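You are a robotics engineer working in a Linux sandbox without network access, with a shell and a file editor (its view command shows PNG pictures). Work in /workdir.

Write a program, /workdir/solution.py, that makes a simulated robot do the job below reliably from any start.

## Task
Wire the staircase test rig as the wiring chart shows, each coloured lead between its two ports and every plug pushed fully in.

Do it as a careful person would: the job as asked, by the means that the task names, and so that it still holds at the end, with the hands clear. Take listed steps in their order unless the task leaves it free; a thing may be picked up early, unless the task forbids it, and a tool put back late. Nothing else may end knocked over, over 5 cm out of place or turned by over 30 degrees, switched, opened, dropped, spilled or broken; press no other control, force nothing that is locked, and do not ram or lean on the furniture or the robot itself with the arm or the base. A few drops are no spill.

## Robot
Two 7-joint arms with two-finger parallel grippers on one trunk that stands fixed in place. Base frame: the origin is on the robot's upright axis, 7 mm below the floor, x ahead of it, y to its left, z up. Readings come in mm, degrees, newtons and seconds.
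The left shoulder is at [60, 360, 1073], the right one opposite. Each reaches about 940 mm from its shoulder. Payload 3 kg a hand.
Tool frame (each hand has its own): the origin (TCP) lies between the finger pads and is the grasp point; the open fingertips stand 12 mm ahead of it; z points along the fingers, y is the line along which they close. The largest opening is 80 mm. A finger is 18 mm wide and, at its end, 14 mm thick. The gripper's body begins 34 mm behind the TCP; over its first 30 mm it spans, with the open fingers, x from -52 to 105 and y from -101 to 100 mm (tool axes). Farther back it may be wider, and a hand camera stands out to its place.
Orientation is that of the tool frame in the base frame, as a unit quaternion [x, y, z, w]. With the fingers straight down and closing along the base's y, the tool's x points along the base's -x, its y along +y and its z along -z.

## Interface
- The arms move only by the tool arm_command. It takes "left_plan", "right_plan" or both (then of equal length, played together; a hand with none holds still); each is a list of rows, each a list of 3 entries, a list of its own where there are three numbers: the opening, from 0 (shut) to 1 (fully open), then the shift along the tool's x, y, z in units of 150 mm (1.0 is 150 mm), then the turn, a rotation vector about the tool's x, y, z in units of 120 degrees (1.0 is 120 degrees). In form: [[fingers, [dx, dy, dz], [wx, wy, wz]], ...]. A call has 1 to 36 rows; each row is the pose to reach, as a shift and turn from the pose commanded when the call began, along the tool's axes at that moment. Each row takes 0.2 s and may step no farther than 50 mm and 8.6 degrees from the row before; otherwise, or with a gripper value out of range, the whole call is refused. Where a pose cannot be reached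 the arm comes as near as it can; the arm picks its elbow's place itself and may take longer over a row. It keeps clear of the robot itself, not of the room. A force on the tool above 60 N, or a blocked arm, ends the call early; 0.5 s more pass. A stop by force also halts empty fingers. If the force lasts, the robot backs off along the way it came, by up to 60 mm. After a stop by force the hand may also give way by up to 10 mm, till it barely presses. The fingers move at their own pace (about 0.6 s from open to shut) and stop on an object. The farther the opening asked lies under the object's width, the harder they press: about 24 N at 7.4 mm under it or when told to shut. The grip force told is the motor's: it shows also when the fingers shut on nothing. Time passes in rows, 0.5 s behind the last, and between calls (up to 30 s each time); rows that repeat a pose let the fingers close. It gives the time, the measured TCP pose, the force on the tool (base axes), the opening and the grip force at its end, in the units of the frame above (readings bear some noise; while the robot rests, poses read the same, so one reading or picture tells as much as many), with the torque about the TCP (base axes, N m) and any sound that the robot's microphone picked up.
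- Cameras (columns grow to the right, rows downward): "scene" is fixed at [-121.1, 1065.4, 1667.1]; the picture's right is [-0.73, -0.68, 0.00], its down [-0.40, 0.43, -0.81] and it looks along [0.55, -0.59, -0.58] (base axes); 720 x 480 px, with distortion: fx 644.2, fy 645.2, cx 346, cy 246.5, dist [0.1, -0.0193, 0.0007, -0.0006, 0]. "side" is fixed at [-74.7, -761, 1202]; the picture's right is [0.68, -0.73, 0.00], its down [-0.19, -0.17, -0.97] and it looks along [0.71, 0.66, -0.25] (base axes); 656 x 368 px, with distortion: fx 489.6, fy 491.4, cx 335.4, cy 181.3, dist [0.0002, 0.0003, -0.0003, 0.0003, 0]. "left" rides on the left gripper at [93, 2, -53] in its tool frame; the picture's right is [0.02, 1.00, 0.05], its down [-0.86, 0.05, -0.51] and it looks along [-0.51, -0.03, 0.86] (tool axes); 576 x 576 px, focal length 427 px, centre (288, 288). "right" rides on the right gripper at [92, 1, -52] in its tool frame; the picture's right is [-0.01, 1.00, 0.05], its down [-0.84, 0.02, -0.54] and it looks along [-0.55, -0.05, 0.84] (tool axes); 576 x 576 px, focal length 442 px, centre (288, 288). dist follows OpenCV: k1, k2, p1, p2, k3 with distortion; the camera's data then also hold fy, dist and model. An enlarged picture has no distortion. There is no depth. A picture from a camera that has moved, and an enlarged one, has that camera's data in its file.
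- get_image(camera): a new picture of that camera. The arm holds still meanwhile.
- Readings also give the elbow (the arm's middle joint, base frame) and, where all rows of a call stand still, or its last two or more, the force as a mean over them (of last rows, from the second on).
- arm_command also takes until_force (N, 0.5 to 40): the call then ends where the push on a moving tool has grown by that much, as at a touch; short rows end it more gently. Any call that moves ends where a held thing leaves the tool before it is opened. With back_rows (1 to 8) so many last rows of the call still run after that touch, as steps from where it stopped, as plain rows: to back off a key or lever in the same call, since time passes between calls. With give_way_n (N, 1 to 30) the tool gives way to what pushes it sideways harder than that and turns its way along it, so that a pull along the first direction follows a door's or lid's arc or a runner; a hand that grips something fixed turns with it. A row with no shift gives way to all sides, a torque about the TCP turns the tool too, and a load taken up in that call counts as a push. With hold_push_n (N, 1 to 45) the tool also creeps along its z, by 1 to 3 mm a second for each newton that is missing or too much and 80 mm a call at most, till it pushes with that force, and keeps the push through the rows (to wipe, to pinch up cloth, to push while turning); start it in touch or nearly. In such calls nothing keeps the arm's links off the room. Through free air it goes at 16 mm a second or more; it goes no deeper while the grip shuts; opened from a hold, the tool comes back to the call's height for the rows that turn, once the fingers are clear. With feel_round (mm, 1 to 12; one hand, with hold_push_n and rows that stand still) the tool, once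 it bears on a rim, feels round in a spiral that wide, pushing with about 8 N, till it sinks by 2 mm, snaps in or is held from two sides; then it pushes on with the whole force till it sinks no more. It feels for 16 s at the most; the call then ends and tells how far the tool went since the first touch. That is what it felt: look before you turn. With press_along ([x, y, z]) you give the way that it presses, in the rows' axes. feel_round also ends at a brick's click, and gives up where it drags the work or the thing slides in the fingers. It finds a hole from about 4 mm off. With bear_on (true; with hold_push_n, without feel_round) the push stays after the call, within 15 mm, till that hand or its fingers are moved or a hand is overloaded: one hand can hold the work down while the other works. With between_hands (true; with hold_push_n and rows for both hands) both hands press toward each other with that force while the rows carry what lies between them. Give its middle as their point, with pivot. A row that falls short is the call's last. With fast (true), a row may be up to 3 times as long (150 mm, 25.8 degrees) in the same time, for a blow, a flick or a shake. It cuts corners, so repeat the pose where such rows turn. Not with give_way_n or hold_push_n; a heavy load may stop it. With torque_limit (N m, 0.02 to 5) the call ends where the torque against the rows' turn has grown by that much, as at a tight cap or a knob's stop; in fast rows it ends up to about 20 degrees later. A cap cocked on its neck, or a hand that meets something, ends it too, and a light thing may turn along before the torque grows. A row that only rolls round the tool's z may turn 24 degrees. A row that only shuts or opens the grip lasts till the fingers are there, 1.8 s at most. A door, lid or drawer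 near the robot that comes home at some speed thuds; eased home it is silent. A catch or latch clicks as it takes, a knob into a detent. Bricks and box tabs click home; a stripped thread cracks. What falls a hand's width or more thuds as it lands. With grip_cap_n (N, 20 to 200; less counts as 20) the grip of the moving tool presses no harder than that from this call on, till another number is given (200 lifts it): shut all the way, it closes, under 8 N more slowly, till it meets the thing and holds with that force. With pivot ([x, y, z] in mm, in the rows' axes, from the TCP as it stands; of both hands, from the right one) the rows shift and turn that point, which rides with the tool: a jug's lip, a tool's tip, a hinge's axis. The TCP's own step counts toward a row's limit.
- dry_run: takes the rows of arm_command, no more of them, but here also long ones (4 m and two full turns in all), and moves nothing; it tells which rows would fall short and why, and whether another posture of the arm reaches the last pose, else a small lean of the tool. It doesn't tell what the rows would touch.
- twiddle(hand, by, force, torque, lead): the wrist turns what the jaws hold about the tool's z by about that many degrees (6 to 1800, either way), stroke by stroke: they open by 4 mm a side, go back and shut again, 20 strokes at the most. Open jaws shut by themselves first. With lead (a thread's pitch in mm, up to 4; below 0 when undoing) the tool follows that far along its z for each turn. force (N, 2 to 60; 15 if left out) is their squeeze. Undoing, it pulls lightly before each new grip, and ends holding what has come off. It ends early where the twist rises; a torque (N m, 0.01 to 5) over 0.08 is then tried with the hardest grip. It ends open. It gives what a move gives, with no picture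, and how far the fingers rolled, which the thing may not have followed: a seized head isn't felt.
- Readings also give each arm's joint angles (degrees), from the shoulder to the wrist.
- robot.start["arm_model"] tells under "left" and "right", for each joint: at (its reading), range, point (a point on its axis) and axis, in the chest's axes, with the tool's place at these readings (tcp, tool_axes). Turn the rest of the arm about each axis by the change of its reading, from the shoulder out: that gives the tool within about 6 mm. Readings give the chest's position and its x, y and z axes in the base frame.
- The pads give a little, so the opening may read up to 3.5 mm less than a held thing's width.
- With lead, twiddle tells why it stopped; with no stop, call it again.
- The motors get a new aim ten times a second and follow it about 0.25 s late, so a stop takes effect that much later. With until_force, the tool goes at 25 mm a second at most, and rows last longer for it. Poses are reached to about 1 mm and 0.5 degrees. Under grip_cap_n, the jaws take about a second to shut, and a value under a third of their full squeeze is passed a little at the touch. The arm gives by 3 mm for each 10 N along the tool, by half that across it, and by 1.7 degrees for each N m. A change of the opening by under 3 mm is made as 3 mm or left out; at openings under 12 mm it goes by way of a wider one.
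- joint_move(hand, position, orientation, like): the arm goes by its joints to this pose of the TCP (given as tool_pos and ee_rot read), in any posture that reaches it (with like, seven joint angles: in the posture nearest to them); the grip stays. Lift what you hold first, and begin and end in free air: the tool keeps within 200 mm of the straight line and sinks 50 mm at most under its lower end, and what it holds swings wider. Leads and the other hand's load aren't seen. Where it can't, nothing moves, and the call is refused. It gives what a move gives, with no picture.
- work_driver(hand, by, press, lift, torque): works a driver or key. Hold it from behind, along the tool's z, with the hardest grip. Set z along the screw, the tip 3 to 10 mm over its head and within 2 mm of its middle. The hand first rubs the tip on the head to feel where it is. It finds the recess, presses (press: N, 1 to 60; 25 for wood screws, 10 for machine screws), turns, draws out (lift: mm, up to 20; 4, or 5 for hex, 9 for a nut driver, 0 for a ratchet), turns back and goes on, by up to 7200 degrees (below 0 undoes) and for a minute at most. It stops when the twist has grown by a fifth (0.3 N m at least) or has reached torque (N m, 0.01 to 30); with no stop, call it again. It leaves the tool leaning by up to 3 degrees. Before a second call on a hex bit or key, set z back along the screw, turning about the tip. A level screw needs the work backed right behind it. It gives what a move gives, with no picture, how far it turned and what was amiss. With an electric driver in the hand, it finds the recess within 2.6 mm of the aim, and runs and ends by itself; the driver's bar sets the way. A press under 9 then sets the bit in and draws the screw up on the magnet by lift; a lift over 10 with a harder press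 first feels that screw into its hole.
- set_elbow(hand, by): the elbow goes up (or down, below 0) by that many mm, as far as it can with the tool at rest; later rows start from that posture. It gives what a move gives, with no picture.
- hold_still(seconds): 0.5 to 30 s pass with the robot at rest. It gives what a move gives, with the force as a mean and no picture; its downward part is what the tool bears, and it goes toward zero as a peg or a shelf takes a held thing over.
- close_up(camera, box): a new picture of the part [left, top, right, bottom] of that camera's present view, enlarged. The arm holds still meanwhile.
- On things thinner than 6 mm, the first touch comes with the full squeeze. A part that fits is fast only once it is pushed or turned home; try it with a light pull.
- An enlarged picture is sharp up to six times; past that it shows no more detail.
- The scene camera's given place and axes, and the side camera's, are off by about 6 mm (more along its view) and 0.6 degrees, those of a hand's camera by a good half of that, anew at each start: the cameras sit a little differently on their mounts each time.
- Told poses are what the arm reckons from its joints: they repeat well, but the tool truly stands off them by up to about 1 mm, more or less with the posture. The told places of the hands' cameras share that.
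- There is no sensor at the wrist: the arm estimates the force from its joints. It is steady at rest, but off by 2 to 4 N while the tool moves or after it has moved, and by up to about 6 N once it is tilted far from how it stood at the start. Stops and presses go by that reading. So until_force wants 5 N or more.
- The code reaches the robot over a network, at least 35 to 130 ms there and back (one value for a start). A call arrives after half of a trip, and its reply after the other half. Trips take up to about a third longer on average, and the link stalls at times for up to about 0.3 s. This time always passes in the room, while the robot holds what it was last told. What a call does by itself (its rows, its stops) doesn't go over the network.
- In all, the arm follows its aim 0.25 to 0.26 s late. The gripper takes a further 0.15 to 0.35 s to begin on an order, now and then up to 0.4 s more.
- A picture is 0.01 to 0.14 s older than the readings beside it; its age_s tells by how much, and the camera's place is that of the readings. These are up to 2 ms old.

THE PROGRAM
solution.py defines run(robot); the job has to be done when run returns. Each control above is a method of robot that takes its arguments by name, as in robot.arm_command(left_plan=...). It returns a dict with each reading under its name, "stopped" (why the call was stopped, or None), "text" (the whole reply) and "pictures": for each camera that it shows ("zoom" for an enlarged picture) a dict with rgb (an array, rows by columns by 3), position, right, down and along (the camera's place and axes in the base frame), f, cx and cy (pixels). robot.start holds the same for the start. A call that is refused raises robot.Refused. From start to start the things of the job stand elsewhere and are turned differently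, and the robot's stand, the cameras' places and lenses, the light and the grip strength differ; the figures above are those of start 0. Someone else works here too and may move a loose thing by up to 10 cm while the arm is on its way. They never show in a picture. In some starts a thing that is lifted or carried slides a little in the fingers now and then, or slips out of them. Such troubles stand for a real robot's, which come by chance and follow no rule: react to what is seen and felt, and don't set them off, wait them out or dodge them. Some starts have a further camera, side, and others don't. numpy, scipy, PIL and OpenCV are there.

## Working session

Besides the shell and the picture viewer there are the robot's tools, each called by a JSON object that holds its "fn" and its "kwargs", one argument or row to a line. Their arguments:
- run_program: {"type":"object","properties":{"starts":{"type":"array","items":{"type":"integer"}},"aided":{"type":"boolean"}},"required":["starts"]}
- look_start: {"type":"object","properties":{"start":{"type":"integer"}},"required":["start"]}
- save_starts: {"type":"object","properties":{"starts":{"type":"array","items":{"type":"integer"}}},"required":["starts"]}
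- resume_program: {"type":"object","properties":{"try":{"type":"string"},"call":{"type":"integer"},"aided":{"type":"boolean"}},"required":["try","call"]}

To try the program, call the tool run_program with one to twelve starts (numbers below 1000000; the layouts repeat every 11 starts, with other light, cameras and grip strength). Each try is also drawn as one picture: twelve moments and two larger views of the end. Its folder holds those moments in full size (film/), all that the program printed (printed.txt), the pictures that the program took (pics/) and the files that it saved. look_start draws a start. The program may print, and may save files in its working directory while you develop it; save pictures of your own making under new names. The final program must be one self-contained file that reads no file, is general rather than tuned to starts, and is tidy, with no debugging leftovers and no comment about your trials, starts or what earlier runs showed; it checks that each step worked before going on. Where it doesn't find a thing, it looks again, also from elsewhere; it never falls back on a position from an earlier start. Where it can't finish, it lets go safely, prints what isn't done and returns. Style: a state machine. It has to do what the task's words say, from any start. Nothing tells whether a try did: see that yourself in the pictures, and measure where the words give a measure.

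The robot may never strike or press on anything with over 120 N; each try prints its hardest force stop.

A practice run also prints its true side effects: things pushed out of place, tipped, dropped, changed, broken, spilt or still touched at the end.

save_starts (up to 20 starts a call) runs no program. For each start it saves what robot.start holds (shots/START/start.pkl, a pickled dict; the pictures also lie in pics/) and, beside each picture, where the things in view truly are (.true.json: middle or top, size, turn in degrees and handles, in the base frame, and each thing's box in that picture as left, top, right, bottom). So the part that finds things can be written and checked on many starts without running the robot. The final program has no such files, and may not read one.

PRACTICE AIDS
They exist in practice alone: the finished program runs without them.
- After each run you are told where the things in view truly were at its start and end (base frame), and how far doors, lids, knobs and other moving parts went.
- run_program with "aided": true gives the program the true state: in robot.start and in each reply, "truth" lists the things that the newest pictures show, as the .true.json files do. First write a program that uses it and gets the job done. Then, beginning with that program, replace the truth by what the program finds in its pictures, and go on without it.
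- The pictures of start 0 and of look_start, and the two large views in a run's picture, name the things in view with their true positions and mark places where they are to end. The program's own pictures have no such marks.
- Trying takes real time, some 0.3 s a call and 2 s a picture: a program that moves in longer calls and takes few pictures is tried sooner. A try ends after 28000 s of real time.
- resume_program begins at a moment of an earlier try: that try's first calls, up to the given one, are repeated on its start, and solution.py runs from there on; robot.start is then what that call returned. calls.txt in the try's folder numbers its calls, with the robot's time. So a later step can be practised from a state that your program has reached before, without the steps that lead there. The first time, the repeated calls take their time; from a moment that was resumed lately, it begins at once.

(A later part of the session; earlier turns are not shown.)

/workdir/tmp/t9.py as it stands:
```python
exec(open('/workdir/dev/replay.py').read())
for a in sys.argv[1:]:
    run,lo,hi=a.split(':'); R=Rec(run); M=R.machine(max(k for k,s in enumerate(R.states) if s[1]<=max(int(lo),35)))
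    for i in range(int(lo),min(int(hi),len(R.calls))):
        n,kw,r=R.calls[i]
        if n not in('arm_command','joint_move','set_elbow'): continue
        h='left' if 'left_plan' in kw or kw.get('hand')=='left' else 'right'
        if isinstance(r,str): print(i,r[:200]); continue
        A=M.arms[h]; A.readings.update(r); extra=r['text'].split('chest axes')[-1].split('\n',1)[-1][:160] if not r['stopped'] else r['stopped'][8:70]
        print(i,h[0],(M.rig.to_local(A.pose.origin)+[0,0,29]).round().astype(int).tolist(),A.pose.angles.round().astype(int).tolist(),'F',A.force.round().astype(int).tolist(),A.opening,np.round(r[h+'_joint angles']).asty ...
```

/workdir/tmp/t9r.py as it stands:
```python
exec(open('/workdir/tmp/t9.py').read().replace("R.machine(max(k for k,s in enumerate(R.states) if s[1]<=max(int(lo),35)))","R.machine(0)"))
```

{"fn": "resume_program", "kwargs": {
  "try": "024_start56",
  "call": 83
}}

```text
start 56: the program ran to its end; ended at 211 s after 25 calls; force stops 0; side effects: sr black a is still touched; picture: runs/028_start56/film.png
truly, at the start (base frame, mm): brown test lead middle [769.0, 257.0, 749.0]; brown plug middle [862.0, 199.0, 751.0], turned -132.0 degrees; brown plug middle [846.0, 178.0, 751.0], turned -127.0 degrees; black test lead middle [665.0, 402.0, 747.0]; black plug middle [777.0, 409.0, 751.0], turned -98.0 degrees; black plug middle [771.0, 365.0, 751.0], turned -98.0 degrees; yellow test lead middle [775.0, 278.0, 749.0]; yellow plug middle [883.0, 302.0, 751.0], turned -87.0 degrees; yellow plug middle [883.0, 282.0, 751.0], turned -77.0 degrees; red test lead middle [822.0, -350.0, 747.0]; red plug middle [933.0, -334.0, 751.0], turned -117.0 degrees; red plug middle [913.0, -374.0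, 751.0], turned -117.0 degrees; blue test lead middle [819.0, -434.0, 747.0]; blue plug middle [930.0, -433.0, 751.0], turned -101.0 degrees; blue plug middle [922.0, -476.0, 751.0], turned -101.0 degrees; left test rig rocker middle [798.0, 56.0, 823.0], turned to -6.0 degrees (shut -6.0, open 6.0)
truly, at the end (base frame, mm): brown test lead middle [769.0, 257.0, 749.0]; brown plug middle [862.0, 199.0, 751.0], turned -132.0 degrees; brown plug middle [846.0, 178.0, 751.0], turned -127.0 degrees; black test lead middle [630.0, -3.0, 773.0]; black plug middle [673.0, -122.0, 797.0], turned -91.0 degrees; black plug middle [739.0, 96.0, 773.0], turned -92.0 degrees; yellow test lead middle [775.0, 278.0, 749.0]; yellow plug middle [883.0, 302.0, 751.0], turned -87.0 degrees; yellow plug middle [883.0, 282.0, 751.0], turned -77.0 degrees; red test lead middle [822.0, -350.0, 747.0]; red plug middle [933.0, -334.0, 751.0], turned -117.0 degrees; red plug middle [913.0, -374.0, 751.0], turned -117.0 degrees; blue test lead middle [819.0, -434.0, 747.0]; blue plug middle [930.0, -433.0, 751.0], turned -101.0 degrees; blue plug middle [922.0, -476.0, 751.0], turned -101.0 degrees; right test rig rocker middle [791.0, -162.0, 823.0], turned to -6.0 degrees (shut -6.0, open 6.0)
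truly, parts that move: left test rig rocker turns from -6 (shut) to 6 (open) degrees: -6 at the start, -6 to -6 on the way, -6 at the end; right test rig rocker turns from -6 (shut) to 6 (open) degrees: -6 at the start, -6 to -6 on the way, -6 at the end
```

```bash
cd /workdir && python3 tmp/t9r.py 028_start56:0:24 | sed -E 's/\[[-0-9, ]{20,}\]//' | cut -c1-80; python3 dev/log.py 028_start56
```

```text
0 l [-11, 453, 15] [51, 0, 0] F [1, 0, 1] 25.9  
1 l [-11, 453, 16] [51, 0, 0] F [0, 1, 2] 11.8  
2 l [-157, 322, 26] [79, 0, 0] F [0, 2, -1] 11.8  
3 l [-157, 323, 16] [79, 0, 0] F [2, 2, 3] 11.8  in row 4 (left hand): the force
4 l [-157, 323, 16] [79, 0, 0] F [2, 2, 3] 11.8  
5 l [-157, 323, 16] [79, 0, 0] F [2, 1, 3] 31.7  
6 l [-156, 323, 57] [79, 0, 0] F [0, 1, 0] 31.7  
7 l [-157, 323, 58] [79, 0, 0] F [0, 0, 0] 0.0  
8 l [-157, 324, 58] [79, 0, 0] F [-1, 0, 0] 80.0  
9 l [-157, 323, 130] [79, 0, 0] F [1, 0, 0] 80.0  
10 l [-151, 90, 282] [-2, -16, 0] F [1, 1, 0] 80.0  
12 l [-95, 400, 345] [-1, -13, 0] F [0, 0, 0] 80.0  
14 l [-309, 559, 306] [0, 0, 0] F [1, 2, 1] 80.0  
15 r [-158, 320, 130] [79, 18, 0] F [0, 0, 0] 80.0  
17 r [-157, 320, 130] [79, 18, 0] F [0, 0, 1] 25.9  
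19 r [-157, 320, 21] [79, 18, 0] F [1, -1, 1] 25.9  
20 r [-156, 320, 14] [79, 18, 0] F [1, -2, 4] 25.9  
21 r [-156, 320, 14] [79, 18, 0] F [1, -2, 4] 25.9  
22 r [-158, 321, 14] [79, 18, 0] F [-1, -1, 4] 11.8  
23 r [-82, 82, 59] [-2, 18, 0] F [0, 1, 0] 11.8  
== 028_start56 ; 97G black pR [-157 320] [79] DEV STOP real 67
```

```bash
cd /workdir && cat dev/build.sh && wc -l src/*.py && cat src/10_base.py
```

```text
#!/bin/bash
# usage: build.sh [final] | build.sh "python options"
cd /workdir
if [ "$1" = final ]; then cat src/*.py > solution.py; else (cat src/*.py; sed "s/^#OPTIONS/$1/" dev/tail.py) > solution.py; fi
python3 -m pyflakes solution.py 2>/dev/null; python3 -c "import ast;ast.parse(open('solution.py').read())"; wc -l solution.py
  307 src/10_base.py
  118 src/20_rig.py
   41 src/25_chart.py
  296 src/30_see.py
  312 src/40_plan.py
  524 src/50_machine.py
 1598 total
import contextlib
import itertools

import cv2
import numpy as np
from scipy import ndimage, optimize
from scipy.spatial.transform import Rotation

SIDE = {"left": 1, "right": -1}
OTHER = {"left": "right", "right": "left"}
UP = np.array([0.0, 0.0, 1.0])

# The robot (mm, degrees).
SHOULDER = np.array([60.0, 360.0, 1073.0])
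FULL_OPENING, EMPTY_GRIP = 80.0, 0.35
FINGER_TIP, FINGER_HALF_WIDTH, FINGER_THICKNESS = 12.0, 9.0, 14.0
WRIST_BACK, WRIST_ASIDE, WRIST_REACH = 207.0, 88.0, 695.0
TWIST_MIDDLE, TWIST_REACH = -45.0, 150.0
ELBOW_UP = (-20.0, 0.0, 140.0, 0.0, 60.0)

# The rig at scale 1. Its frame: origin amid the ports, x into the face, y to the left, z up.
PORT_Y = np.array([191.0, 153.0, 115.0, 63.7, 25.7, -25.7, -63.7, -101.7, -153.0, -191.0])
PORT_HEIGHT = 29.0
DISC_RADIUS = 7.3
RING_RADII = (2.3, 2.9)
RIG_DEPTH, RIG_HALF_LENGTH = 88.0, 223.0
RIG_HEIGHT, ROCKER_HEIGHT, BRACKET_HEIGHT = 70.0, 88.0, 8.0
BENCH_GUESS = 740.0

# How far the chart's stand reaches in front of its row of dots, and beyond the row's ends.
CHART_FRONT, CHART_SIDE = 115.0, 55.0

# A lead at scale 1. A plug's frame: origin where the pin leaves the body, x along the pin.
PIN, BODY, BOOT = 15.0, 29.4, 10.5
HALF_BODY, BODY_ROUNDING, BOOT_RADII, CORD_RADIUS = 6.0, 2.4, (4.2, 2.6), 1.8
CORD_LENGTH = 330.0

# What a pixel or a cell of the bench map shows: a lead's colour (its index) or one of the rest.
COLOURS = ("brown", "black", "yellow", "red", "blue")
BROWN, BLACK, YELLOW, RED, BLUE, FREE, BLOCKED, UNSEEN = range(8)


class Trouble(Exception):
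    """A step did not work out."""


def heading(yaw, pitch=0.0):
    yaw, pitch = np.radians([yaw, pitch])
    return np.array([np.cos(yaw) * np.cos(pitch), np.sin(yaw) * np.cos(pitch), np.sin(pitch)])


def yaw_of(vector):
    return float(np.degrees(np.arctan2(vector[1], vector[0])))


def wrap(angle):
    return (angle + 180.0) % 360.0 - 180.0


def apart(a, b):
    """The distance seen from above."""
    return float(np.hypot(a[0] - b[0], a[1] - b[1]))


def box(*ranges):
    """The corners of a box, or the points of a grid."""
    return np.array(list(itertools.product(*ranges)), float)


def disc_kernel(radius):
    size = 2 * int(round(radius)) + 1
    return cv2.getStructuringElement(cv2.MORPH_ELLIPSE, (size, size))


def grown(mask, radius):
    return cv2.dilate(mask.astype(np.uint8), disc_kernel(radius)) > 0


def distance_to(mask):
    return cv2.distanceTransform((~mask).astype(np.uint8), cv2.DIST_L2, 5)


class Frame:
    """A place and three axes (the columns of a matrix) in the base frame."""

    def __init__(self, origin, axes):
        self.origin = np.array(origin, float)
        self.axes = np.array(axes, float)

    @staticmethod
    def pointing(origin, yaw, pitch=0.0):
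        return Frame(origin, Rotation.from_euler("ZY", [yaw, -pitch], degrees=True).as_matrix())

    @property
    def bearing(self):
        return yaw_of(self.axes[:, 0])

    def to_base(self, local):
        return self.origin + np.asarray(local, float) @ self.axes.T

    def to_local(self, points):
        return (np.asarray(points, float) - self.origin) @ self.axes


class Pose(Frame):
    """A tool pose: fingers down, camera behind, facing `yaw`, the fingertips swung ahead by `tilt`."""

    def __init__(self, origin, yaw, tilt=0.0, roll=0.0):
        turn = Rotation.from_euler("ZXY", [yaw, roll, 180.0 - tilt], degrees=True)
        super().__init__(origin, turn.as_matrix())
        self.yaw, self.tilt, self.roll = yaw, tilt, roll

    @property
    def angles(self):
        return np.array([self.yaw, self.tilt, self.roll])

    def shifted(self, by):
        return Pose(self.origin + by, *self.angles)

    def at_height(self, z):
        return self.shifted((z - self.origin[2]) * UP)

    def towards(self, goal, step, turn=8.0):
        """Evenly spaced poses up to the goal."""
        shift, swing = goal.origin - self.origin, goal.angles - self.angles
        count = int(np.ceil(max(np.linalg.norm(shift) / step, np.linalg.norm(swing) / turn)))
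        return [Pose(self.origin + shift * k / count, *(self.angles + swing * k / count))
                for k in range(1, count + 1)]


class Picture(Frame):
    """A hand camera's picture; `mount` corrects the told place (mm) and axes (degrees)."""

    def __init__(self, data, mount):
        told = np.column_stack([data["right"], data["down"], data["along"]])
        super().__init__(data["position"] + told @ mount[:3],
                         told @ Rotation.from_rotvec(mount[3:], degrees=True).as_matrix())
        self.data, self.rgb, self.f = data, data["rgb"], data["f"]
        self.centre = np.array([data["cx"], data["cy"]]) - 0.5

    def project(self, points):
        local = self.to_local(points)
        return self.centre + self.f * local[..., :2] / np.maximum(local[..., 2:], 1.0)

    def rays(self, pixels):
        return (np.asarray(pixels, float) - self.centre) / self.f @ self.axes[:, :2].T + self.axes[:, 2]

    def on_plane(self, pixels, point, normal=UP):
        rays = self.rays(pixels)
        return self.origin + rays * ((point - self.origin) @ normal / (rays @ normal))[..., None]

    def resample(self, image, points, outside=0):
        """The image's values at a grid of points in space."""
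        pixels = np.clip(self.project(points), -1e4, 1e4).astype(np.float32)
        return cv2.remap(image, pixels, None, cv2.INTER_LINEAR, borderValue=outside)

    def covering(self, *solids):
        """A mask of the pixels that convex solids, given by their corners, cover."""
        mask = np.zeros(self.rgb.shape[:2], np.uint8)
        for corners in solids:
            ahead = self.to_local(corners)[:, 2] > 10
            if not ahead.all():
                corners = np.concatenate([np.linspace(a, b, 30) for a, b in itertools.combinations(corners, 2)])
                corners = corners[self.to_local(corners)[:, 2] > 10]
            if len(corners):
                cv2.fillConvexPoly(mask, cv2.convexHull(self.project(corners).round().astype(np.int32)), 1)
        return mask > 0

    def grey(self):
        return self.rgb.astype(np.float32).mean(axis=2)


class Arm:
    """One arm with its gripper and camera, and the rig's place as this arm finds it."""

    def __init__(self, robot, name, readings):
        self.robot, self.name, self.readings = robot, name, readings
        self.side = SIDE[name]
        self.shoulder = SHOULDER * [1, self.side, 1]
        self.rig, self.mount = None, np.zeros(6)
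        self.asked_opening = FULL_OPENING
        self.last_yaw = 0.0
        self.port_offset = 0.0
        self.heard_snap = False
        self.first_picture, self.first_pose = robot.start["pictures"][name], self.pose

    def call(self, control, **arguments):
        reply = getattr(self.robot, control)(**arguments)
        self.readings.update(reply)
        self.heard_snap |= "snap" in str(reply.get("heard"))
        return reply

    @property
    def opening(self):
        return self.readings[self.name + "_opening"]

    @property
    def holds_plug(self):
        return self.asked_opening == 0 and self.opening > 1.5 * HALF_BODY

    @property
    def force(self):
        return np.array(self.readings[self.name + "_wrist_force"])

    @property
    def is_twisted(self):
        """Straight moves close to the shoulder roll the upper arm round, towards the ends of its joints' ranges."""
        return abs(self.readings[self.name + "_joint angles"][2]) > 55

    @property
    def pose(self):
        yaw, roll, pitch = Rotation.from_quat(self.readings[self.name + "_ee_rot"]).as_euler("ZXY", degrees=True)
        yaw = self.last_yaw + wrap(yaw - self.last_yaw)
        return Pose(self.readings[self.name + "_tool_pos"], yaw, wrap(180.0 - pitch), roll)

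    def unwound(self, origin, yaw):
        """The same yaw, counted from the middle of the last joint's range."""
        middle = yaw_of(origin - self.shoulder) + self.side * TWIST_MIDDLE
        return middle + wrap(yaw - middle)

    def reaches(self, pose):
        x, y, z = pose.to_local(self.shoulder)
        twist = self.side * (pose.yaw - yaw_of(pose.origin - self.shoulder))
        return (np.hypot(np.hypot(x, y) - WRIST_ASIDE, z + WRIST_BACK) < WRIST_REACH
                and abs(twist - TWIST_MIDDLE) < TWIST_REACH)

    def is_at(self, pose):
        turn = Rotation.from_matrix(self.pose.axes.T @ pose.axes).magnitude()
        return np.linalg.norm(self.pose.origin - pose.origin) < 5 and np.degrees(turn) < 3

    def rows(self, poses):
        here = self.pose
        return [[self.asked_opening / FULL_OPENING, (here.to_local(pose.origin) / 150.0).tolist(),
                 (Rotation.from_matrix(here.axes.T @ pose.axes).as_rotvec(degrees=True) / 120.0).tolist()]
                for pose in poses]

    def path(self, goals, step, turn):
        poses = [self.pose]
        for goal in goals:
            poses += poses[-1].towards(goal, step, turn)
        return poses[1:] or poses

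    def move(self, *goals, step=40.0, turn=7.0, **options):
        """Goes through the poses in straight lines. Gives why it was stopped, or None."""
        poses = self.path(goals, step, turn)
        for first in range(0, len(poses), 36):
            part = poses[first:first + 36]
            reply = self.call("arm_command", **{self.name + "_plan": self.rows(part)}, **options)
            here = self.pose
            self.last_yaw = min(part, key=lambda pose: abs(wrap(pose.yaw - here.yaw))).yaw
            if reply["stopped"]:
                return reply["stopped"]
        return None

    def untwist(self):
        swing = yaw_of(self.pose.origin - self.shoulder)
        with contextlib.suppress(self.robot.Refused):
            self.call("joint_move", hand=self.name, position=list(self.readings[self.name + "_tool_pos"]),
                      orientation=list(self.readings[self.name + "_ee_rot"]), like=[swing, *ELBOW_UP, swing])

    def can_follow(self, *goals):
        reply = self.robot.dry_run(**{self.name + "_plan": self.rows(self.path(goals, 150.0, 30.0)[:36])})
        return "fall short" not in reply["text"]

    def set_fingers(self, opening):
        self.asked_opening = opening
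        self.move(self.pose)
        return self.opening

    def view_from(self, pose):
        """The camera's geometry with the tool at that pose."""
        data = dict(self.first_picture)
        data["position"] = pose.to_base(self.first_pose.to_local(data["position"]))
        for axis in ("right", "down", "along"):
            data[axis] = pose.axes @ self.first_pose.axes.T @ data[axis]
        return Picture(data, self.mount)

    def viewpoint(self, eye, target, below=0.0):
        """The pose whose camera, at `eye`, has the target `below` degrees under the picture's middle."""
        upright = self.view_from(Pose(np.zeros(3), 0.0))
        lean = np.degrees(np.arctan2(upright.axes[0, 2], -upright.axes[2, 2]))
        sight = np.asarray(target, float) - eye
        pose = Pose(eye, yaw_of(sight), np.degrees(np.arctan2(np.hypot(*sight[:2]), -sight[2])) - lean - below)
        return pose.shifted(eye - self.view_from(pose).origin)

    def look(self):
        return Picture(self.call("get_image", camera=self.name)["pictures"][self.name], self.mount)

    def look_closer(self, point, radius):
        """An enlarged picture of what lies within `radius` of a point."""
        view = self.view_from(self.pose)
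        size = view.rgb.shape[0]
        half = int(np.clip(view.f * radius / view.to_local(point)[2], size / 12, size / 2))
        col, row = np.clip(view.project(point), half, size - half).astype(int).tolist()
        reply = self.call("close_up", camera=self.name, box=[col - half, row - half, col + half, row + half])
        return Picture(reply["pictures"]["zoom"], self.mount)

    def fingers(self, margin):
        """Convex solids round the fingers as they stand."""
        inner, wide = self.opening / 2 - margin, FINGER_HALF_WIDTH + margin
        outer = self.opening / 2 + FINGER_THICKNESS + margin
        tip = box((-wide, wide), (inner, outer), (-10, FINGER_TIP + margin))
        root = np.vstack([box((-wide, wide), (inner, outer), [-5]),
                          box((-wide - 2, wide + 2), (inner, outer + 13), (-20, -45))])
        return [self.pose.to_base(solid * [1, side, 1]) for solid in (tip, root) for side in (1, -1)]
```

```bash
cd /workdir && cat src/50_machine.py
```

```text
OPENING_HEIGHT, SAFE_HEIGHT, FREE_HEIGHT = 58.0, 130.0, 240.0
HOVER_DEPTH, HOVER_RISES = -45.0, (25.0, 10.0)
ARM_STIFFNESS = 4.0
FIRM_PUSH, HARDEST_PUSH, HARDEST_PULL = 38.0, 53.0, 50.0
SEATED_GAP, LOOSE_GAP = 1.3, 2.0
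ENTRY_RISES = (0.0, 0.8, -0.6)
SEARCH_OFFSETS = np.array([(0, 0), (2, 0), (-2, 0), (0, 1.7), (0, -1.7), (3, 1.5), (-3, 1.5), (3, -1.5), (-3, -1.5)])
MOST_TROUBLES, MOST_TRIES, MOST_PUSHES = 25, 24, 7

# Views for the left arm, mirrored for the right: the camera's place in the rig's frame, and what it aims at.
CALIBRATION_VIEWS = (((-300, 60, 200), 20, 0), ((-170, 280, 130), 110, 0), ((-100, 110, 170), 110, 5),
                     ((-170, -70, 130), 70, 0), ((-185, 10, 55), 10, 22), ((-185, 130, 55), 130, 22))
BENCH_VIEWS = {"front": ((-220, 90, 360), (-80, 90)), "side": ((-170, 400, 420), (20, 400)),
               "back": ((-100, 380, 400), (210, 380)), "end": ((-170, 620, 420), (40, 620))}


class WiringMachine:
    """The job as a state machine: each state is a method that returns the next one."""

    def __init__(self, robot):
        self.robot = robot
        readings = dict(robot.start)
        self.arms = {name: Arm(robot, name, readings) for name in SIDE}
        self.arm = self.arms["left"]
        self.rig = self.wiring = self.map = self.planner = None
        self.seated = set()
        self.due_views, self.spare_views = [], []
        self.job = self.hold = self.port = self.sight_offset = None
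        self.troubles = self.attempts = 0
        self.was_sent_on = False
        self.tries = [0] * len(COLOURS)
        self.pushes, self.gaps = [0] * len(PORT_Y), np.zeros(len(PORT_Y))

    def run(self):
        state = self.locate_rig
        while state:
            try:
                state = state()
            except (Trouble, self.robot.Refused) as trouble:
                print(f"{state.__name__}: {trouble}")
                state = self.after_trouble(state)

    def after_trouble(self, state):
        self.troubles += 1
        if state == self.finish:
            return self.report
        if self.troubles > (MOST_TROUBLES if self.wiring else 2):
            return self.finish
        return self.recover if self.wiring else self.locate_rig

    # What the states share.

    @property
    def other_arm(self):
        return self.arms[OTHER[self.arm.name]]

    def colour_of(self, port):
        return next(colour for colour, ports in self.wiring.items() if port in ports)

    def open_ports(self, colour):
        return [port for port in self.wiring[colour] if port not in self.seated]

    def anchor(self, colour):
        """This lead's seated plug, or None."""
        return next((self.rig.seat(port) for port in self.wiring[colour] if port in self.seated), None)

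    def port_for(self, colour, plug):
        return min(self.open_ports(colour), key=lambda port: np.linalg.norm(self.rig.ports[port] - plug.origin))

    def travel(self, arm, goal):
        """Moves an empty hand above the work, and keeps it in front of the chart."""
        ends, between = [arm.pose, goal], []
        if self.rig:
            ends = [pose.at_height(max(pose.origin[2], self.rig.bench + SAFE_HEIGHT)) for pose in ends]
            if np.linalg.norm(goal.origin - arm.pose.origin) > 60:
                between = [pose.shifted(-max(self.rig.to_local(pose.origin)[0], 0) * self.rig.inward) for pose in ends]
        arm.move(ends[0], *between, ends[1], goal)
        if np.linalg.norm(arm.pose.origin - goal.origin) > 60:
            raise Trouble(f"the {arm.name} hand did not get where it was sent")

    def park(self, arm):
        place = Pose([450, arm.side * 470, 1050], 0.0)
        if not arm.is_at(place):
            self.travel(arm, place)
        if arm.is_twisted:
            arm.untwist()

    def work_with(self, arm):
        self.arm = arm
        self.park(self.other_arm)
        if arm.is_twisted:
            self.park(arm)

    def look_from(self, arm, eye, target):
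        self.work_with(arm)
        arm.asked_opening = FULL_OPENING
        self.travel(arm, arm.viewpoint(eye, target))
        return arm.look()

    def creep(self, *goals, force=8.0):
        """Moves slowly where nothing should be in the way."""
        if self.arm.move(*goals, step=10.0, until_force=force):
            raise Trouble("the hand met something, or lost what it held")

    def rise(self, height):
        """Lifts the empty hand, and gives way to a cord that clings to it till that slides off."""
        arm = self.arm
        for _ in range(10):
            goal = arm.pose.at_height(self.rig.bench + height)
            if goal.origin[2] < arm.pose.origin[2] + 5 or not arm.move(goal, step=10.0, until_force=12.0):
                return
            slack = arm.pose.shifted(30.0 * heading(yaw_of(arm.force)))
            if np.hypot(*arm.force[:2]) > 6 and self.planner.fits(arm, slack):
                arm.move(slack, step=5.0)

    def withdraw(self, height=SAFE_HEIGHT):
        self.rise(OPENING_HEIGHT)
        self.arm.set_fingers(FULL_OPENING)
        self.rise(height)

    def let_go(self, play, height=SAFE_HEIGHT):
        """Lowers what the hand holds till it rests, opens the fingers by `play` and lifts the hand clear.

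        On the way up the fingers shut once more, to feel that nothing has clung to them.
        """
        arm = self.arm
        if arm.asked_opening == 0:
            if arm.opening > EMPTY_GRIP:
                lowest = arm.rig.bench + touch_height(arm.pose.tilt)
                arm.move(arm.pose.at_height(lowest), step=4.0, until_force=6.0)
            resting = arm.pose
            for _ in range(4):
                arm.move(resting, step=4.0)
                arm.set_fingers(max(arm.opening + play, 15.0))
                self.rise(OPENING_HEIGHT)
                if arm.set_fingers(0.0) < EMPTY_GRIP:
                    break
        self.withdraw(height)

    def stand_back(self):
        if self.planner:
            self.let_go(9.0, FREE_HEIGHT)
        self.park(self.other_arm)
        self.park(self.arm)

    def at_port(self, depth, aside=0.0, above=0.0):
        """The tool pose that has the held plug's pin that deep in its port."""
        rig = self.arm.rig
        return self.hold.pose_for(rig.seat(self.port).to_base([depth - PIN * rig.scale, aside, above]), rig.yaw)

    def depth(self):
        return (self.arm.pose.origin - self.at_port(0.0).origin) @ self.rig.inward

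    def watch_port(self):
        """An enlarged picture of the port, from the side, by the other hand."""
        watcher = self.other_arm
        seat = watcher.rig.seat(self.port)
        target = seat.to_base([-50, 0, 5])
        place = watcher.viewpoint(seat.to_base([-120, watcher.side * 350, 90]), target, 15)
        if not watcher.is_at(place):
            watcher.asked_opening = FULL_OPENING
            self.travel(watcher, place)
        return watcher.look_closer(target, 75.0)

    def gap_at(self, picture, port, turn_axis):
        """Measures how far the plug in a port stands off the rig's face."""
        seat = self.arm.rig.seat(port)
        disc = picture.covering(seat.to_base(box((-1, 2), (-9, 9), (-9, 9))))
        plug, share, _ = fit_plug(picture, likeness_to(picture, self.colour_of(port), seat), disc,
                                  Frame(seat.to_base([-6, 0, 0]), seat.axes), self.rig.scale, turn_axis,
                                  [(8, 2, 1.0, 0, 1, [0]), (1.2, 1.0, 0.2, 0, 1, [0, -15, 30])])
        if share < 0.3:
            self.seated.discard(port)
            raise Trouble("a plug is not in its port")
        self.gaps[port] = -seat.to_local(plug.origin)[0]
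        return self.gaps[port]

    def survey_anew(self, due=("front", "side")):
        self.due_views = [(self.arm, name) for name in due]
        self.spare_views = [view for view in itertools.product((self.arm, self.other_arm), BENCH_VIEWS)
                            if view not in self.due_views]
        return self.survey

    # Getting to know the place.

    def locate_rig(self):
        for x, (name, y) in itertools.product((740, 640), (("left", -20), ("right", -200), ("left", 200))):
            arm, target = self.arms[name], np.array([x, y, BENCH_GUESS + PORT_HEIGHT])
            self.rig = find_rig(self.look_from(arm, target + [-340, arm.side * 40, 230], target), target)
            if self.rig:
                return self.calibrate
        raise Trouble("the rig is not to be seen")

    def calibrate(self):
        """Each arm views the ports from several sides, which gives their places and its camera's true seat."""
        for arm in (self.arm, self.other_arm):
            self.work_with(arm)
            rig, mirror, sightings = self.rig, np.array([1, arm.side, 1]), []
            for eye, aim, below in CALIBRATION_VIEWS:
                arm.move(arm.viewpoint(rig.to_base(eye * mirror), rig.to_base([0, aim, 0] * mirror), below))
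                picture = arm.look()
                sightings.append((picture.data, *sight_ports(picture, rig)))
                if len(sightings[0][1]) < 5:
                    raise Trouble("too few ports show")
                rig, arm.mount, error = adjust(rig, sightings)
                if error > 1.0:
                    raise Trouble("the views of the ports don't agree")
            self.rig = arm.rig = rig
        return self.read_chart

    def read_chart(self):
        """Two views of the chart that agree give the wiring, and where the chart stands."""
        views = []
        for back, y in itertools.product((-260, -340), (130, -50, 40)):
            eye = self.rig.spot(back, self.arm.side * y, 340)
            picture = self.look_from(self.arm, eye, self.rig.spot(330, 0, 200))
            reading = read_wiring(picture, self.rig)
            if not reading:
                continue
            for earlier, (wiring, ends) in views:
                if wiring == reading[0]:
                    self.wiring = wiring
                    self.map = BenchMap(self.rig, [triangulate((earlier, picture), pair) for pair in zip(ends, reading[1])])
                    self.planner = Planner(self.map, list(self.arms.values()))
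                    self.due_views = list(itertools.product((self.arm, self.other_arm), ("back", "front", "side")))
                    return self.survey
            views.append((picture, reading))
        raise Trouble("the chart can't be read")

    # Finding the next thing to do.

    def survey(self):
        if len(self.seated) == len(PORT_Y):
            return self.inspect
        while self.due_views:
            arm, name = self.due_views.pop(0)
            (x, y, height), (aim_x, aim_y) = BENCH_VIEWS[name]
            picture = self.look_from(arm, self.rig.spot(x, arm.side * y, height), self.rig.spot(aim_x, arm.side * aim_y))
            self.enter(picture)
        return self.choose

    def enter(self, picture):
        self.map.update(picture, self.arm.fingers(3.0), self.seated)
        for colour, plugs in self.map.plugs.items():
            del plugs[len(self.open_ports(colour)):]

    def jobs_for(self, colour):
        """The best job first. A plug is taken as it lies, if it and its mate lie well; else the lead is first moved."""
        planner, anchor = self.planner, self.anchor(colour)
        plugs = sorted(self.map.plugs[colour], key=lambda plug: self.rig.distance(plug.origin))
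        if not plugs:
            return
        self.port = port = self.port_for(colour, plugs[0])
        takes = (planner.take(colour, plug, port) for plug in plugs)
        shifts = (planner.shift(colour, plug, port, anchor) for plug in plugs)
        nudges = (planner.nudge(colour, plug, WAYS_TO_MOVE[:2]) for plug in plugs[::-1])
        slanted_nudges = (planner.nudge(colour, plug, WAYS_TO_MOVE[2:]) for plug in plugs[::-1])
        pulls = (planner.haul(colour, plug, anchor) if anchor else planner.tow(colour, port) for plug in plugs[:1])
        if anchor and self.rig.faces(plugs[0].origin):
            remedies = takes, pulls, shifts, nudges
        elif anchor:
            remedies = takes, shifts, pulls, nudges
        elif self.is_handy(colour) or self.tries[colour] % 6 >= 4:
            remedies = takes, nudges, shifts, pulls
        else:
            remedies = pulls, takes, shifts, nudges
        yield from filter(None, itertools.chain(*remedies, slanted_nudges))

    def cover_of(self, colour):
        loose = [other for other in self.wiring if other != colour and not self.anchor(other)]
        return self.map.lies_under(colour, loose)

    def is_handy(self, colour):
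        end_covered, _ = self.cover_of(colour)
        return not end_covered and all(self.planner.has_room(plug, self.planner.arms) for plug in self.map.plugs[colour])

    def turn_of(self, colour):
        """Begun leads come first, unless they drag another one along. Then, side by side, those on top and handy."""
        x, y, _ = np.transpose([self.rig.to_local(plug.origin) for plug in self.map.plugs[colour]])
        begun = bool(self.anchor(colour) or self.tries[colour])
        end_covered, middle_covered = self.cover_of(colour)
        return (self.tries[colour] // 8, begun and end_covered, not begun, min(y, key=abs) < 0, middle_covered,
                not self.is_handy(colour), min(x))

    def choose(self):
        lost = any(len(self.open_ports(colour)) == 1 and not plugs for colour, plugs in self.map.plugs.items())
        found = [colour for colour, plugs in self.map.plugs.items() if plugs and self.tries[colour] < MOST_TRIES]
        for colour in [] if lost and self.spare_views else sorted(found, key=self.turn_of):
            self.job = next(self.jobs_for(colour), None)
            if self.job:
                return self.approach
        if not self.spare_views:
            self.planner.failed_grips.clear()
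            raise Trouble("no loose plug is in view and within reach")
        self.due_views.append(self.spare_views.pop(0))
        return self.survey

    # Taking hold.

    def approach(self):
        """Goes above the grip, and plans anew by what shows from there. It won't be sent elsewhere twice running."""
        planned = self.job
        self.work_with(planned.arm)
        self.arm.asked_opening = FULL_OPENING
        self.planner.failed_grips.append(planned.pose)
        self.travel(self.arm, planned.pose.at_height(self.rig.bench + SAFE_HEIGHT))
        self.planner.failed_grips.pop()
        self.enter(self.arm.look())
        jobs = self.jobs_for(planned.colour)
        self.job = next((job for job in itertools.islice(jobs, None if self.was_sent_on else 1)
                         if job.arm is self.arm and apart(job.pose.origin, planned.pose.origin) < 50), None)
        if self.was_sent_on and not self.job:
            self.planner.failed_grips.append(planned.pose)
        self.was_sent_on = not self.job
        self.tries[planned.colour] += 1
        return self.touch_down if self.job else self.survey_anew(())

    def touch_down(self):
        arm, job = self.arm, self.job
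        self.planner.failed_grips.append(job.pose)
        arm.asked_opening = job.opening
        arm.move(job.pose.at_height(arm.pose.origin[2]), step=10.0)
        above = job.pose.at_height(self.rig.bench + ROCKER_HEIGHT)
        if not arm.can_follow(above, job.pose):
            raise Trouble("the grip is out of reach")
        self.creep(above, job.pose.shifted(6.0 * UP))
        arm.move(job.pose.shifted(-3.0 * UP), step=1.5, until_force=6.0)
        if arm.pose.origin[2] > job.pose.origin[2] + (5.0 if job.plug else 3.0):
            raise Trouble("a finger came down on something")
        return self.grip if job.width else self.nudge

    def nudge(self):
        pressing = self.arm.pose.shifted(-1.2 * UP)
        self.creep(pressing, pressing.shifted(self.job.route[-1].origin - self.job.pose.origin), force=25.0)
        self.arm.move(self.arm.pose.shifted(5.0 * UP))
        self.withdraw()
        return self.survey_anew(("side",))

    def grip(self):
        """A plug that is to be laid down again stands out below the fingertips, so that it can be set on the bench."""
        arm, job = self.arm, self.job
        arm.move(arm.pose.shifted((4.5 if job.plug and job.route else 0.5) * UP))
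        least = 0.8 * job.width if job.plug else EMPTY_GRIP
        if not least < arm.set_fingers(0.0) / self.rig.scale < job.width + 4.5:
            raise Trouble(f"the fingers closed to {arm.opening} mm")
        self.planner.failed_grips.pop()
        if job.route:
            return self.drag
        self.hold = Hold.after_grip(arm.pose, job.plug)
        self.map.plugs[job.colour].remove(job.plug)
        return self.carry

    def drag(self):
        self.creep(*self.job.route, force=10.0)
        self.let_go(20.0)
        return self.survey_anew()

    # Carrying.

    def carry_to(self, goal):
        route = self.planner.carry_route(self.arm, self.hold, goal)
        if not route:
            raise Trouble("there is no clear way for the plug")
        self.creep(*route, force=10.0)
        if not self.arm.holds_plug:
            raise Trouble("the plug has slipped from the fingers")

    def carry(self):
        self.carry_to(self.at_port(HOVER_DEPTH))
        self.attempts = 0
        return self.aim

    def set_down(self):
        """Lays down a plug that sits badly in the fingers, for a new grip."""
        arm, colour = self.arm, self.colour_of(self.port)
        for _, laid in self.planner.places_for(colour, self.hold.plug_at(arm.pose), self.port, self.anchor(colour)):
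            pose = self.hold.pose_for(laid.origin, arm.unwound(laid.origin, laid.bearing))
            pose = Pose(pose.origin, pose.yaw, np.clip(pose.tilt, -10, 25))
            if self.planner.fits(arm, pose):
                self.carry_to(pose)
                break
        self.let_go(12.0)
        return self.survey_anew()

    # Plugging in.

    def aim(self):
        """The other hand's camera finds how the plug sits in the fingers, and where the port is."""
        arm, rig = self.arm, self.arm.rig
        self.attempts += 1
        if self.attempts > 4:
            return self.set_down
        views = []
        for rise in HOVER_RISES:
            self.creep(self.at_port(HOVER_DEPTH, above=rise))
            picture, expected = self.watch_port(), self.hold.plug_at(arm.pose)
            views += [picture, expected]
        watched = self.other_arm.rig
        discs = find_discs(picture, watched, watched.ports[self.port], (22, 16), 4.0, 0.6, upper_part=True)
        disc = discs[0] if len(discs) else picture.project(watched.ports[self.port])
        self.sight_offset = disc - picture.project(rig.ports[self.port])
        picture.centre += self.sight_offset
        views[0].centre += self.sight_offset
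        roll = 45 * (arm.opening > 2.2 * HALF_BODY * rig.scale)
        near_finger = picture.covering(*arm.fingers(1.0)[arm.side > 0::2])
        plug, share, _ = fit_plug(picture, moving_likeness(self.colour_of(self.port), *views), near_finger,
                                  expected, rig.scale, rig.leftward,
                                  [(15, 9, 1.0, 45, 3, [roll]), (1.5, 1.5, 0.25, 4, 1, [roll])], trust=0.002)
        if share < 0.35:
            return self.set_down
        hold, self.hold = self.hold, Hold(arm.pose, plug)
        ahead, _, above = rig.axes.T @ (rig.ports[self.port] - self.at_port(PIN).origin)
        if not (8 < self.hold.tilt < 31 and 15 < ahead < 33 and above < -2 and arm.reaches(self.at_port(PIN - 8))):
            return self.set_down
        return self.aim if abs(self.hold.tilt - hold.tilt) > 6 else self.insert

    def insert(self):
        """Feels the pin into the port with a light push, beginning where this arm last found one."""
        arm = self.arm
        rise = ENTRY_RISES[self.pushes[self.port] % len(ENTRY_RISES)]
        for aside, above in SEARCH_OFFSETS + [arm.port_offset, rise]:
            before = self.at_port(-4.0, aside, above)
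            self.creep(before)
            arm.move(before.shifted(self.rig.inward))
            arm.heard_snap = False
            arm.move(self.at_port(9.0, aside, above), step=1.0, until_force=10.0)
            if self.depth() > 2.2:
                arm.port_offset = aside
                return self.push
        return self.aim

    def push(self):
        """Pushes firmly, and harder while no snap is heard. Each step is what the arm gives under the missing force."""
        arm, inward = self.arm, self.arm.rig.inward
        self.seated.add(self.port)
        self.pushes[self.port] += 1
        for _ in range(10):
            missing = (FIRM_PUSH if arm.heard_snap else HARDEST_PUSH) + arm.force @ inward
            if missing < 4.0 or self.depth() > PIN + 3.0:
                break
            if arm.move(arm.pose.shifted(missing / ARM_STIFFNESS * inward), step=1.5):
                break
        has_jammed = not arm.heard_snap and self.depth() < PIN - 2.5
        return self.pull_out if has_jammed and arm.holds_plug and self.pushes[self.port] < MOST_PUSHES else self.release

    def pull_out(self):
        """Draws a plug that has jammed part way in straight out again."""
        arm, inward = self.arm, self.arm.rig.inward
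        for _ in range(8):
            missing = HARDEST_PULL - arm.force @ inward
            if missing < 4.0 or arm.move(arm.pose.shifted(-min(missing / ARM_STIFFNESS, 7.0) * inward), step=1.5):
                break
            if not arm.holds_plug:
                break
            if self.depth() < 0 and arm.force @ inward < 7.0:
                self.seated.discard(self.port)
                self.attempts = 0
                self.creep(self.at_port(-12.0))
                return self.aim
        return self.release

    def release(self):
        arm, inward = self.arm, self.arm.rig.inward
        for _ in range(2):
            if abs(arm.force @ inward) > 6.0:
                arm.move(arm.pose.shifted(arm.force @ inward / ARM_STIFFNESS * inward), step=3.0)
        arm.set_fingers(22.0)
        self.withdraw()
        return self.check_seat

    def check_seat(self):
        """A plug that was not heard to snap home is looked at from the side, and pushed again."""
        if self.arm.heard_snap:
            self.gaps[self.port] = 0.0
        elif self.sight_offset is not None:
            picture = self.watch_port()
            picture.centre += self.sight_offset
            gap = self.gap_at(picture, self.port, self.rig.leftward)
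            if self.pushes[self.port] < (MOST_PUSHES if gap > SEATED_GAP else 2):
                return self.take_again
        self.tries[self.colour_of(self.port)] = 0
        return self.survey_anew()

    def take_again(self):
        """Grips a plug that stands out of its port: just behind its body, so as to push on that, or by the body."""
        arm, rig = self.arm, self.arm.rig
        plug = Frame(rig.seat(self.port).to_base([-self.gaps[self.port], 0, 0]), rig.axes)
        back, tilt = (BODY * rig.scale + 14.0, 10.0) if self.pushes[self.port] % 3 else (GRIP_BACK, 18.0)
        pose = Pose(plug.to_base([-back, 0, 6.0]), rig.yaw, tilt)
        self.hold, arm.heard_snap = Hold(pose, plug), False
        arm.asked_opening = 22.0
        self.travel(arm, pose.at_height(rig.bench + SAFE_HEIGHT))
        self.creep(pose)
        arm.set_fingers(0.0)
        return self.push

    # The end.

    def inspect(self):
        """Looks down on all the plugs once more."""
        for arm in (self.arm, self.other_arm):
            picture = self.look_from(arm, arm.rig.spot(-80, arm.side * 108, 235), arm.rig.spot(-20, arm.side * 108))
            for port in np.flatnonzero(arm.side * PORT_Y > 0).tolist():
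                if self.gap_at(picture, port, UP) > LOOSE_GAP and self.pushes[port] < MOST_PUSHES + 2:
                    self.port, self.sight_offset = port, None
                    return self.take_again
        return self.finish

    def recover(self):
        self.stand_back()
        return self.survey_anew()

    def finish(self):
        self.stand_back()
        return self.report

    def report(self):
        undone = [name for colour, name in enumerate(COLOURS)
                  if not self.wiring or self.open_ports(colour) or self.gaps[self.wiring[colour]].max() > LOOSE_GAP]
        print(f"Not done: these leads are not fully plugged in: {', '.join(undone)}." if undone else "All leads are in.")


def run(robot):
    WiringMachine(robot).run()
```

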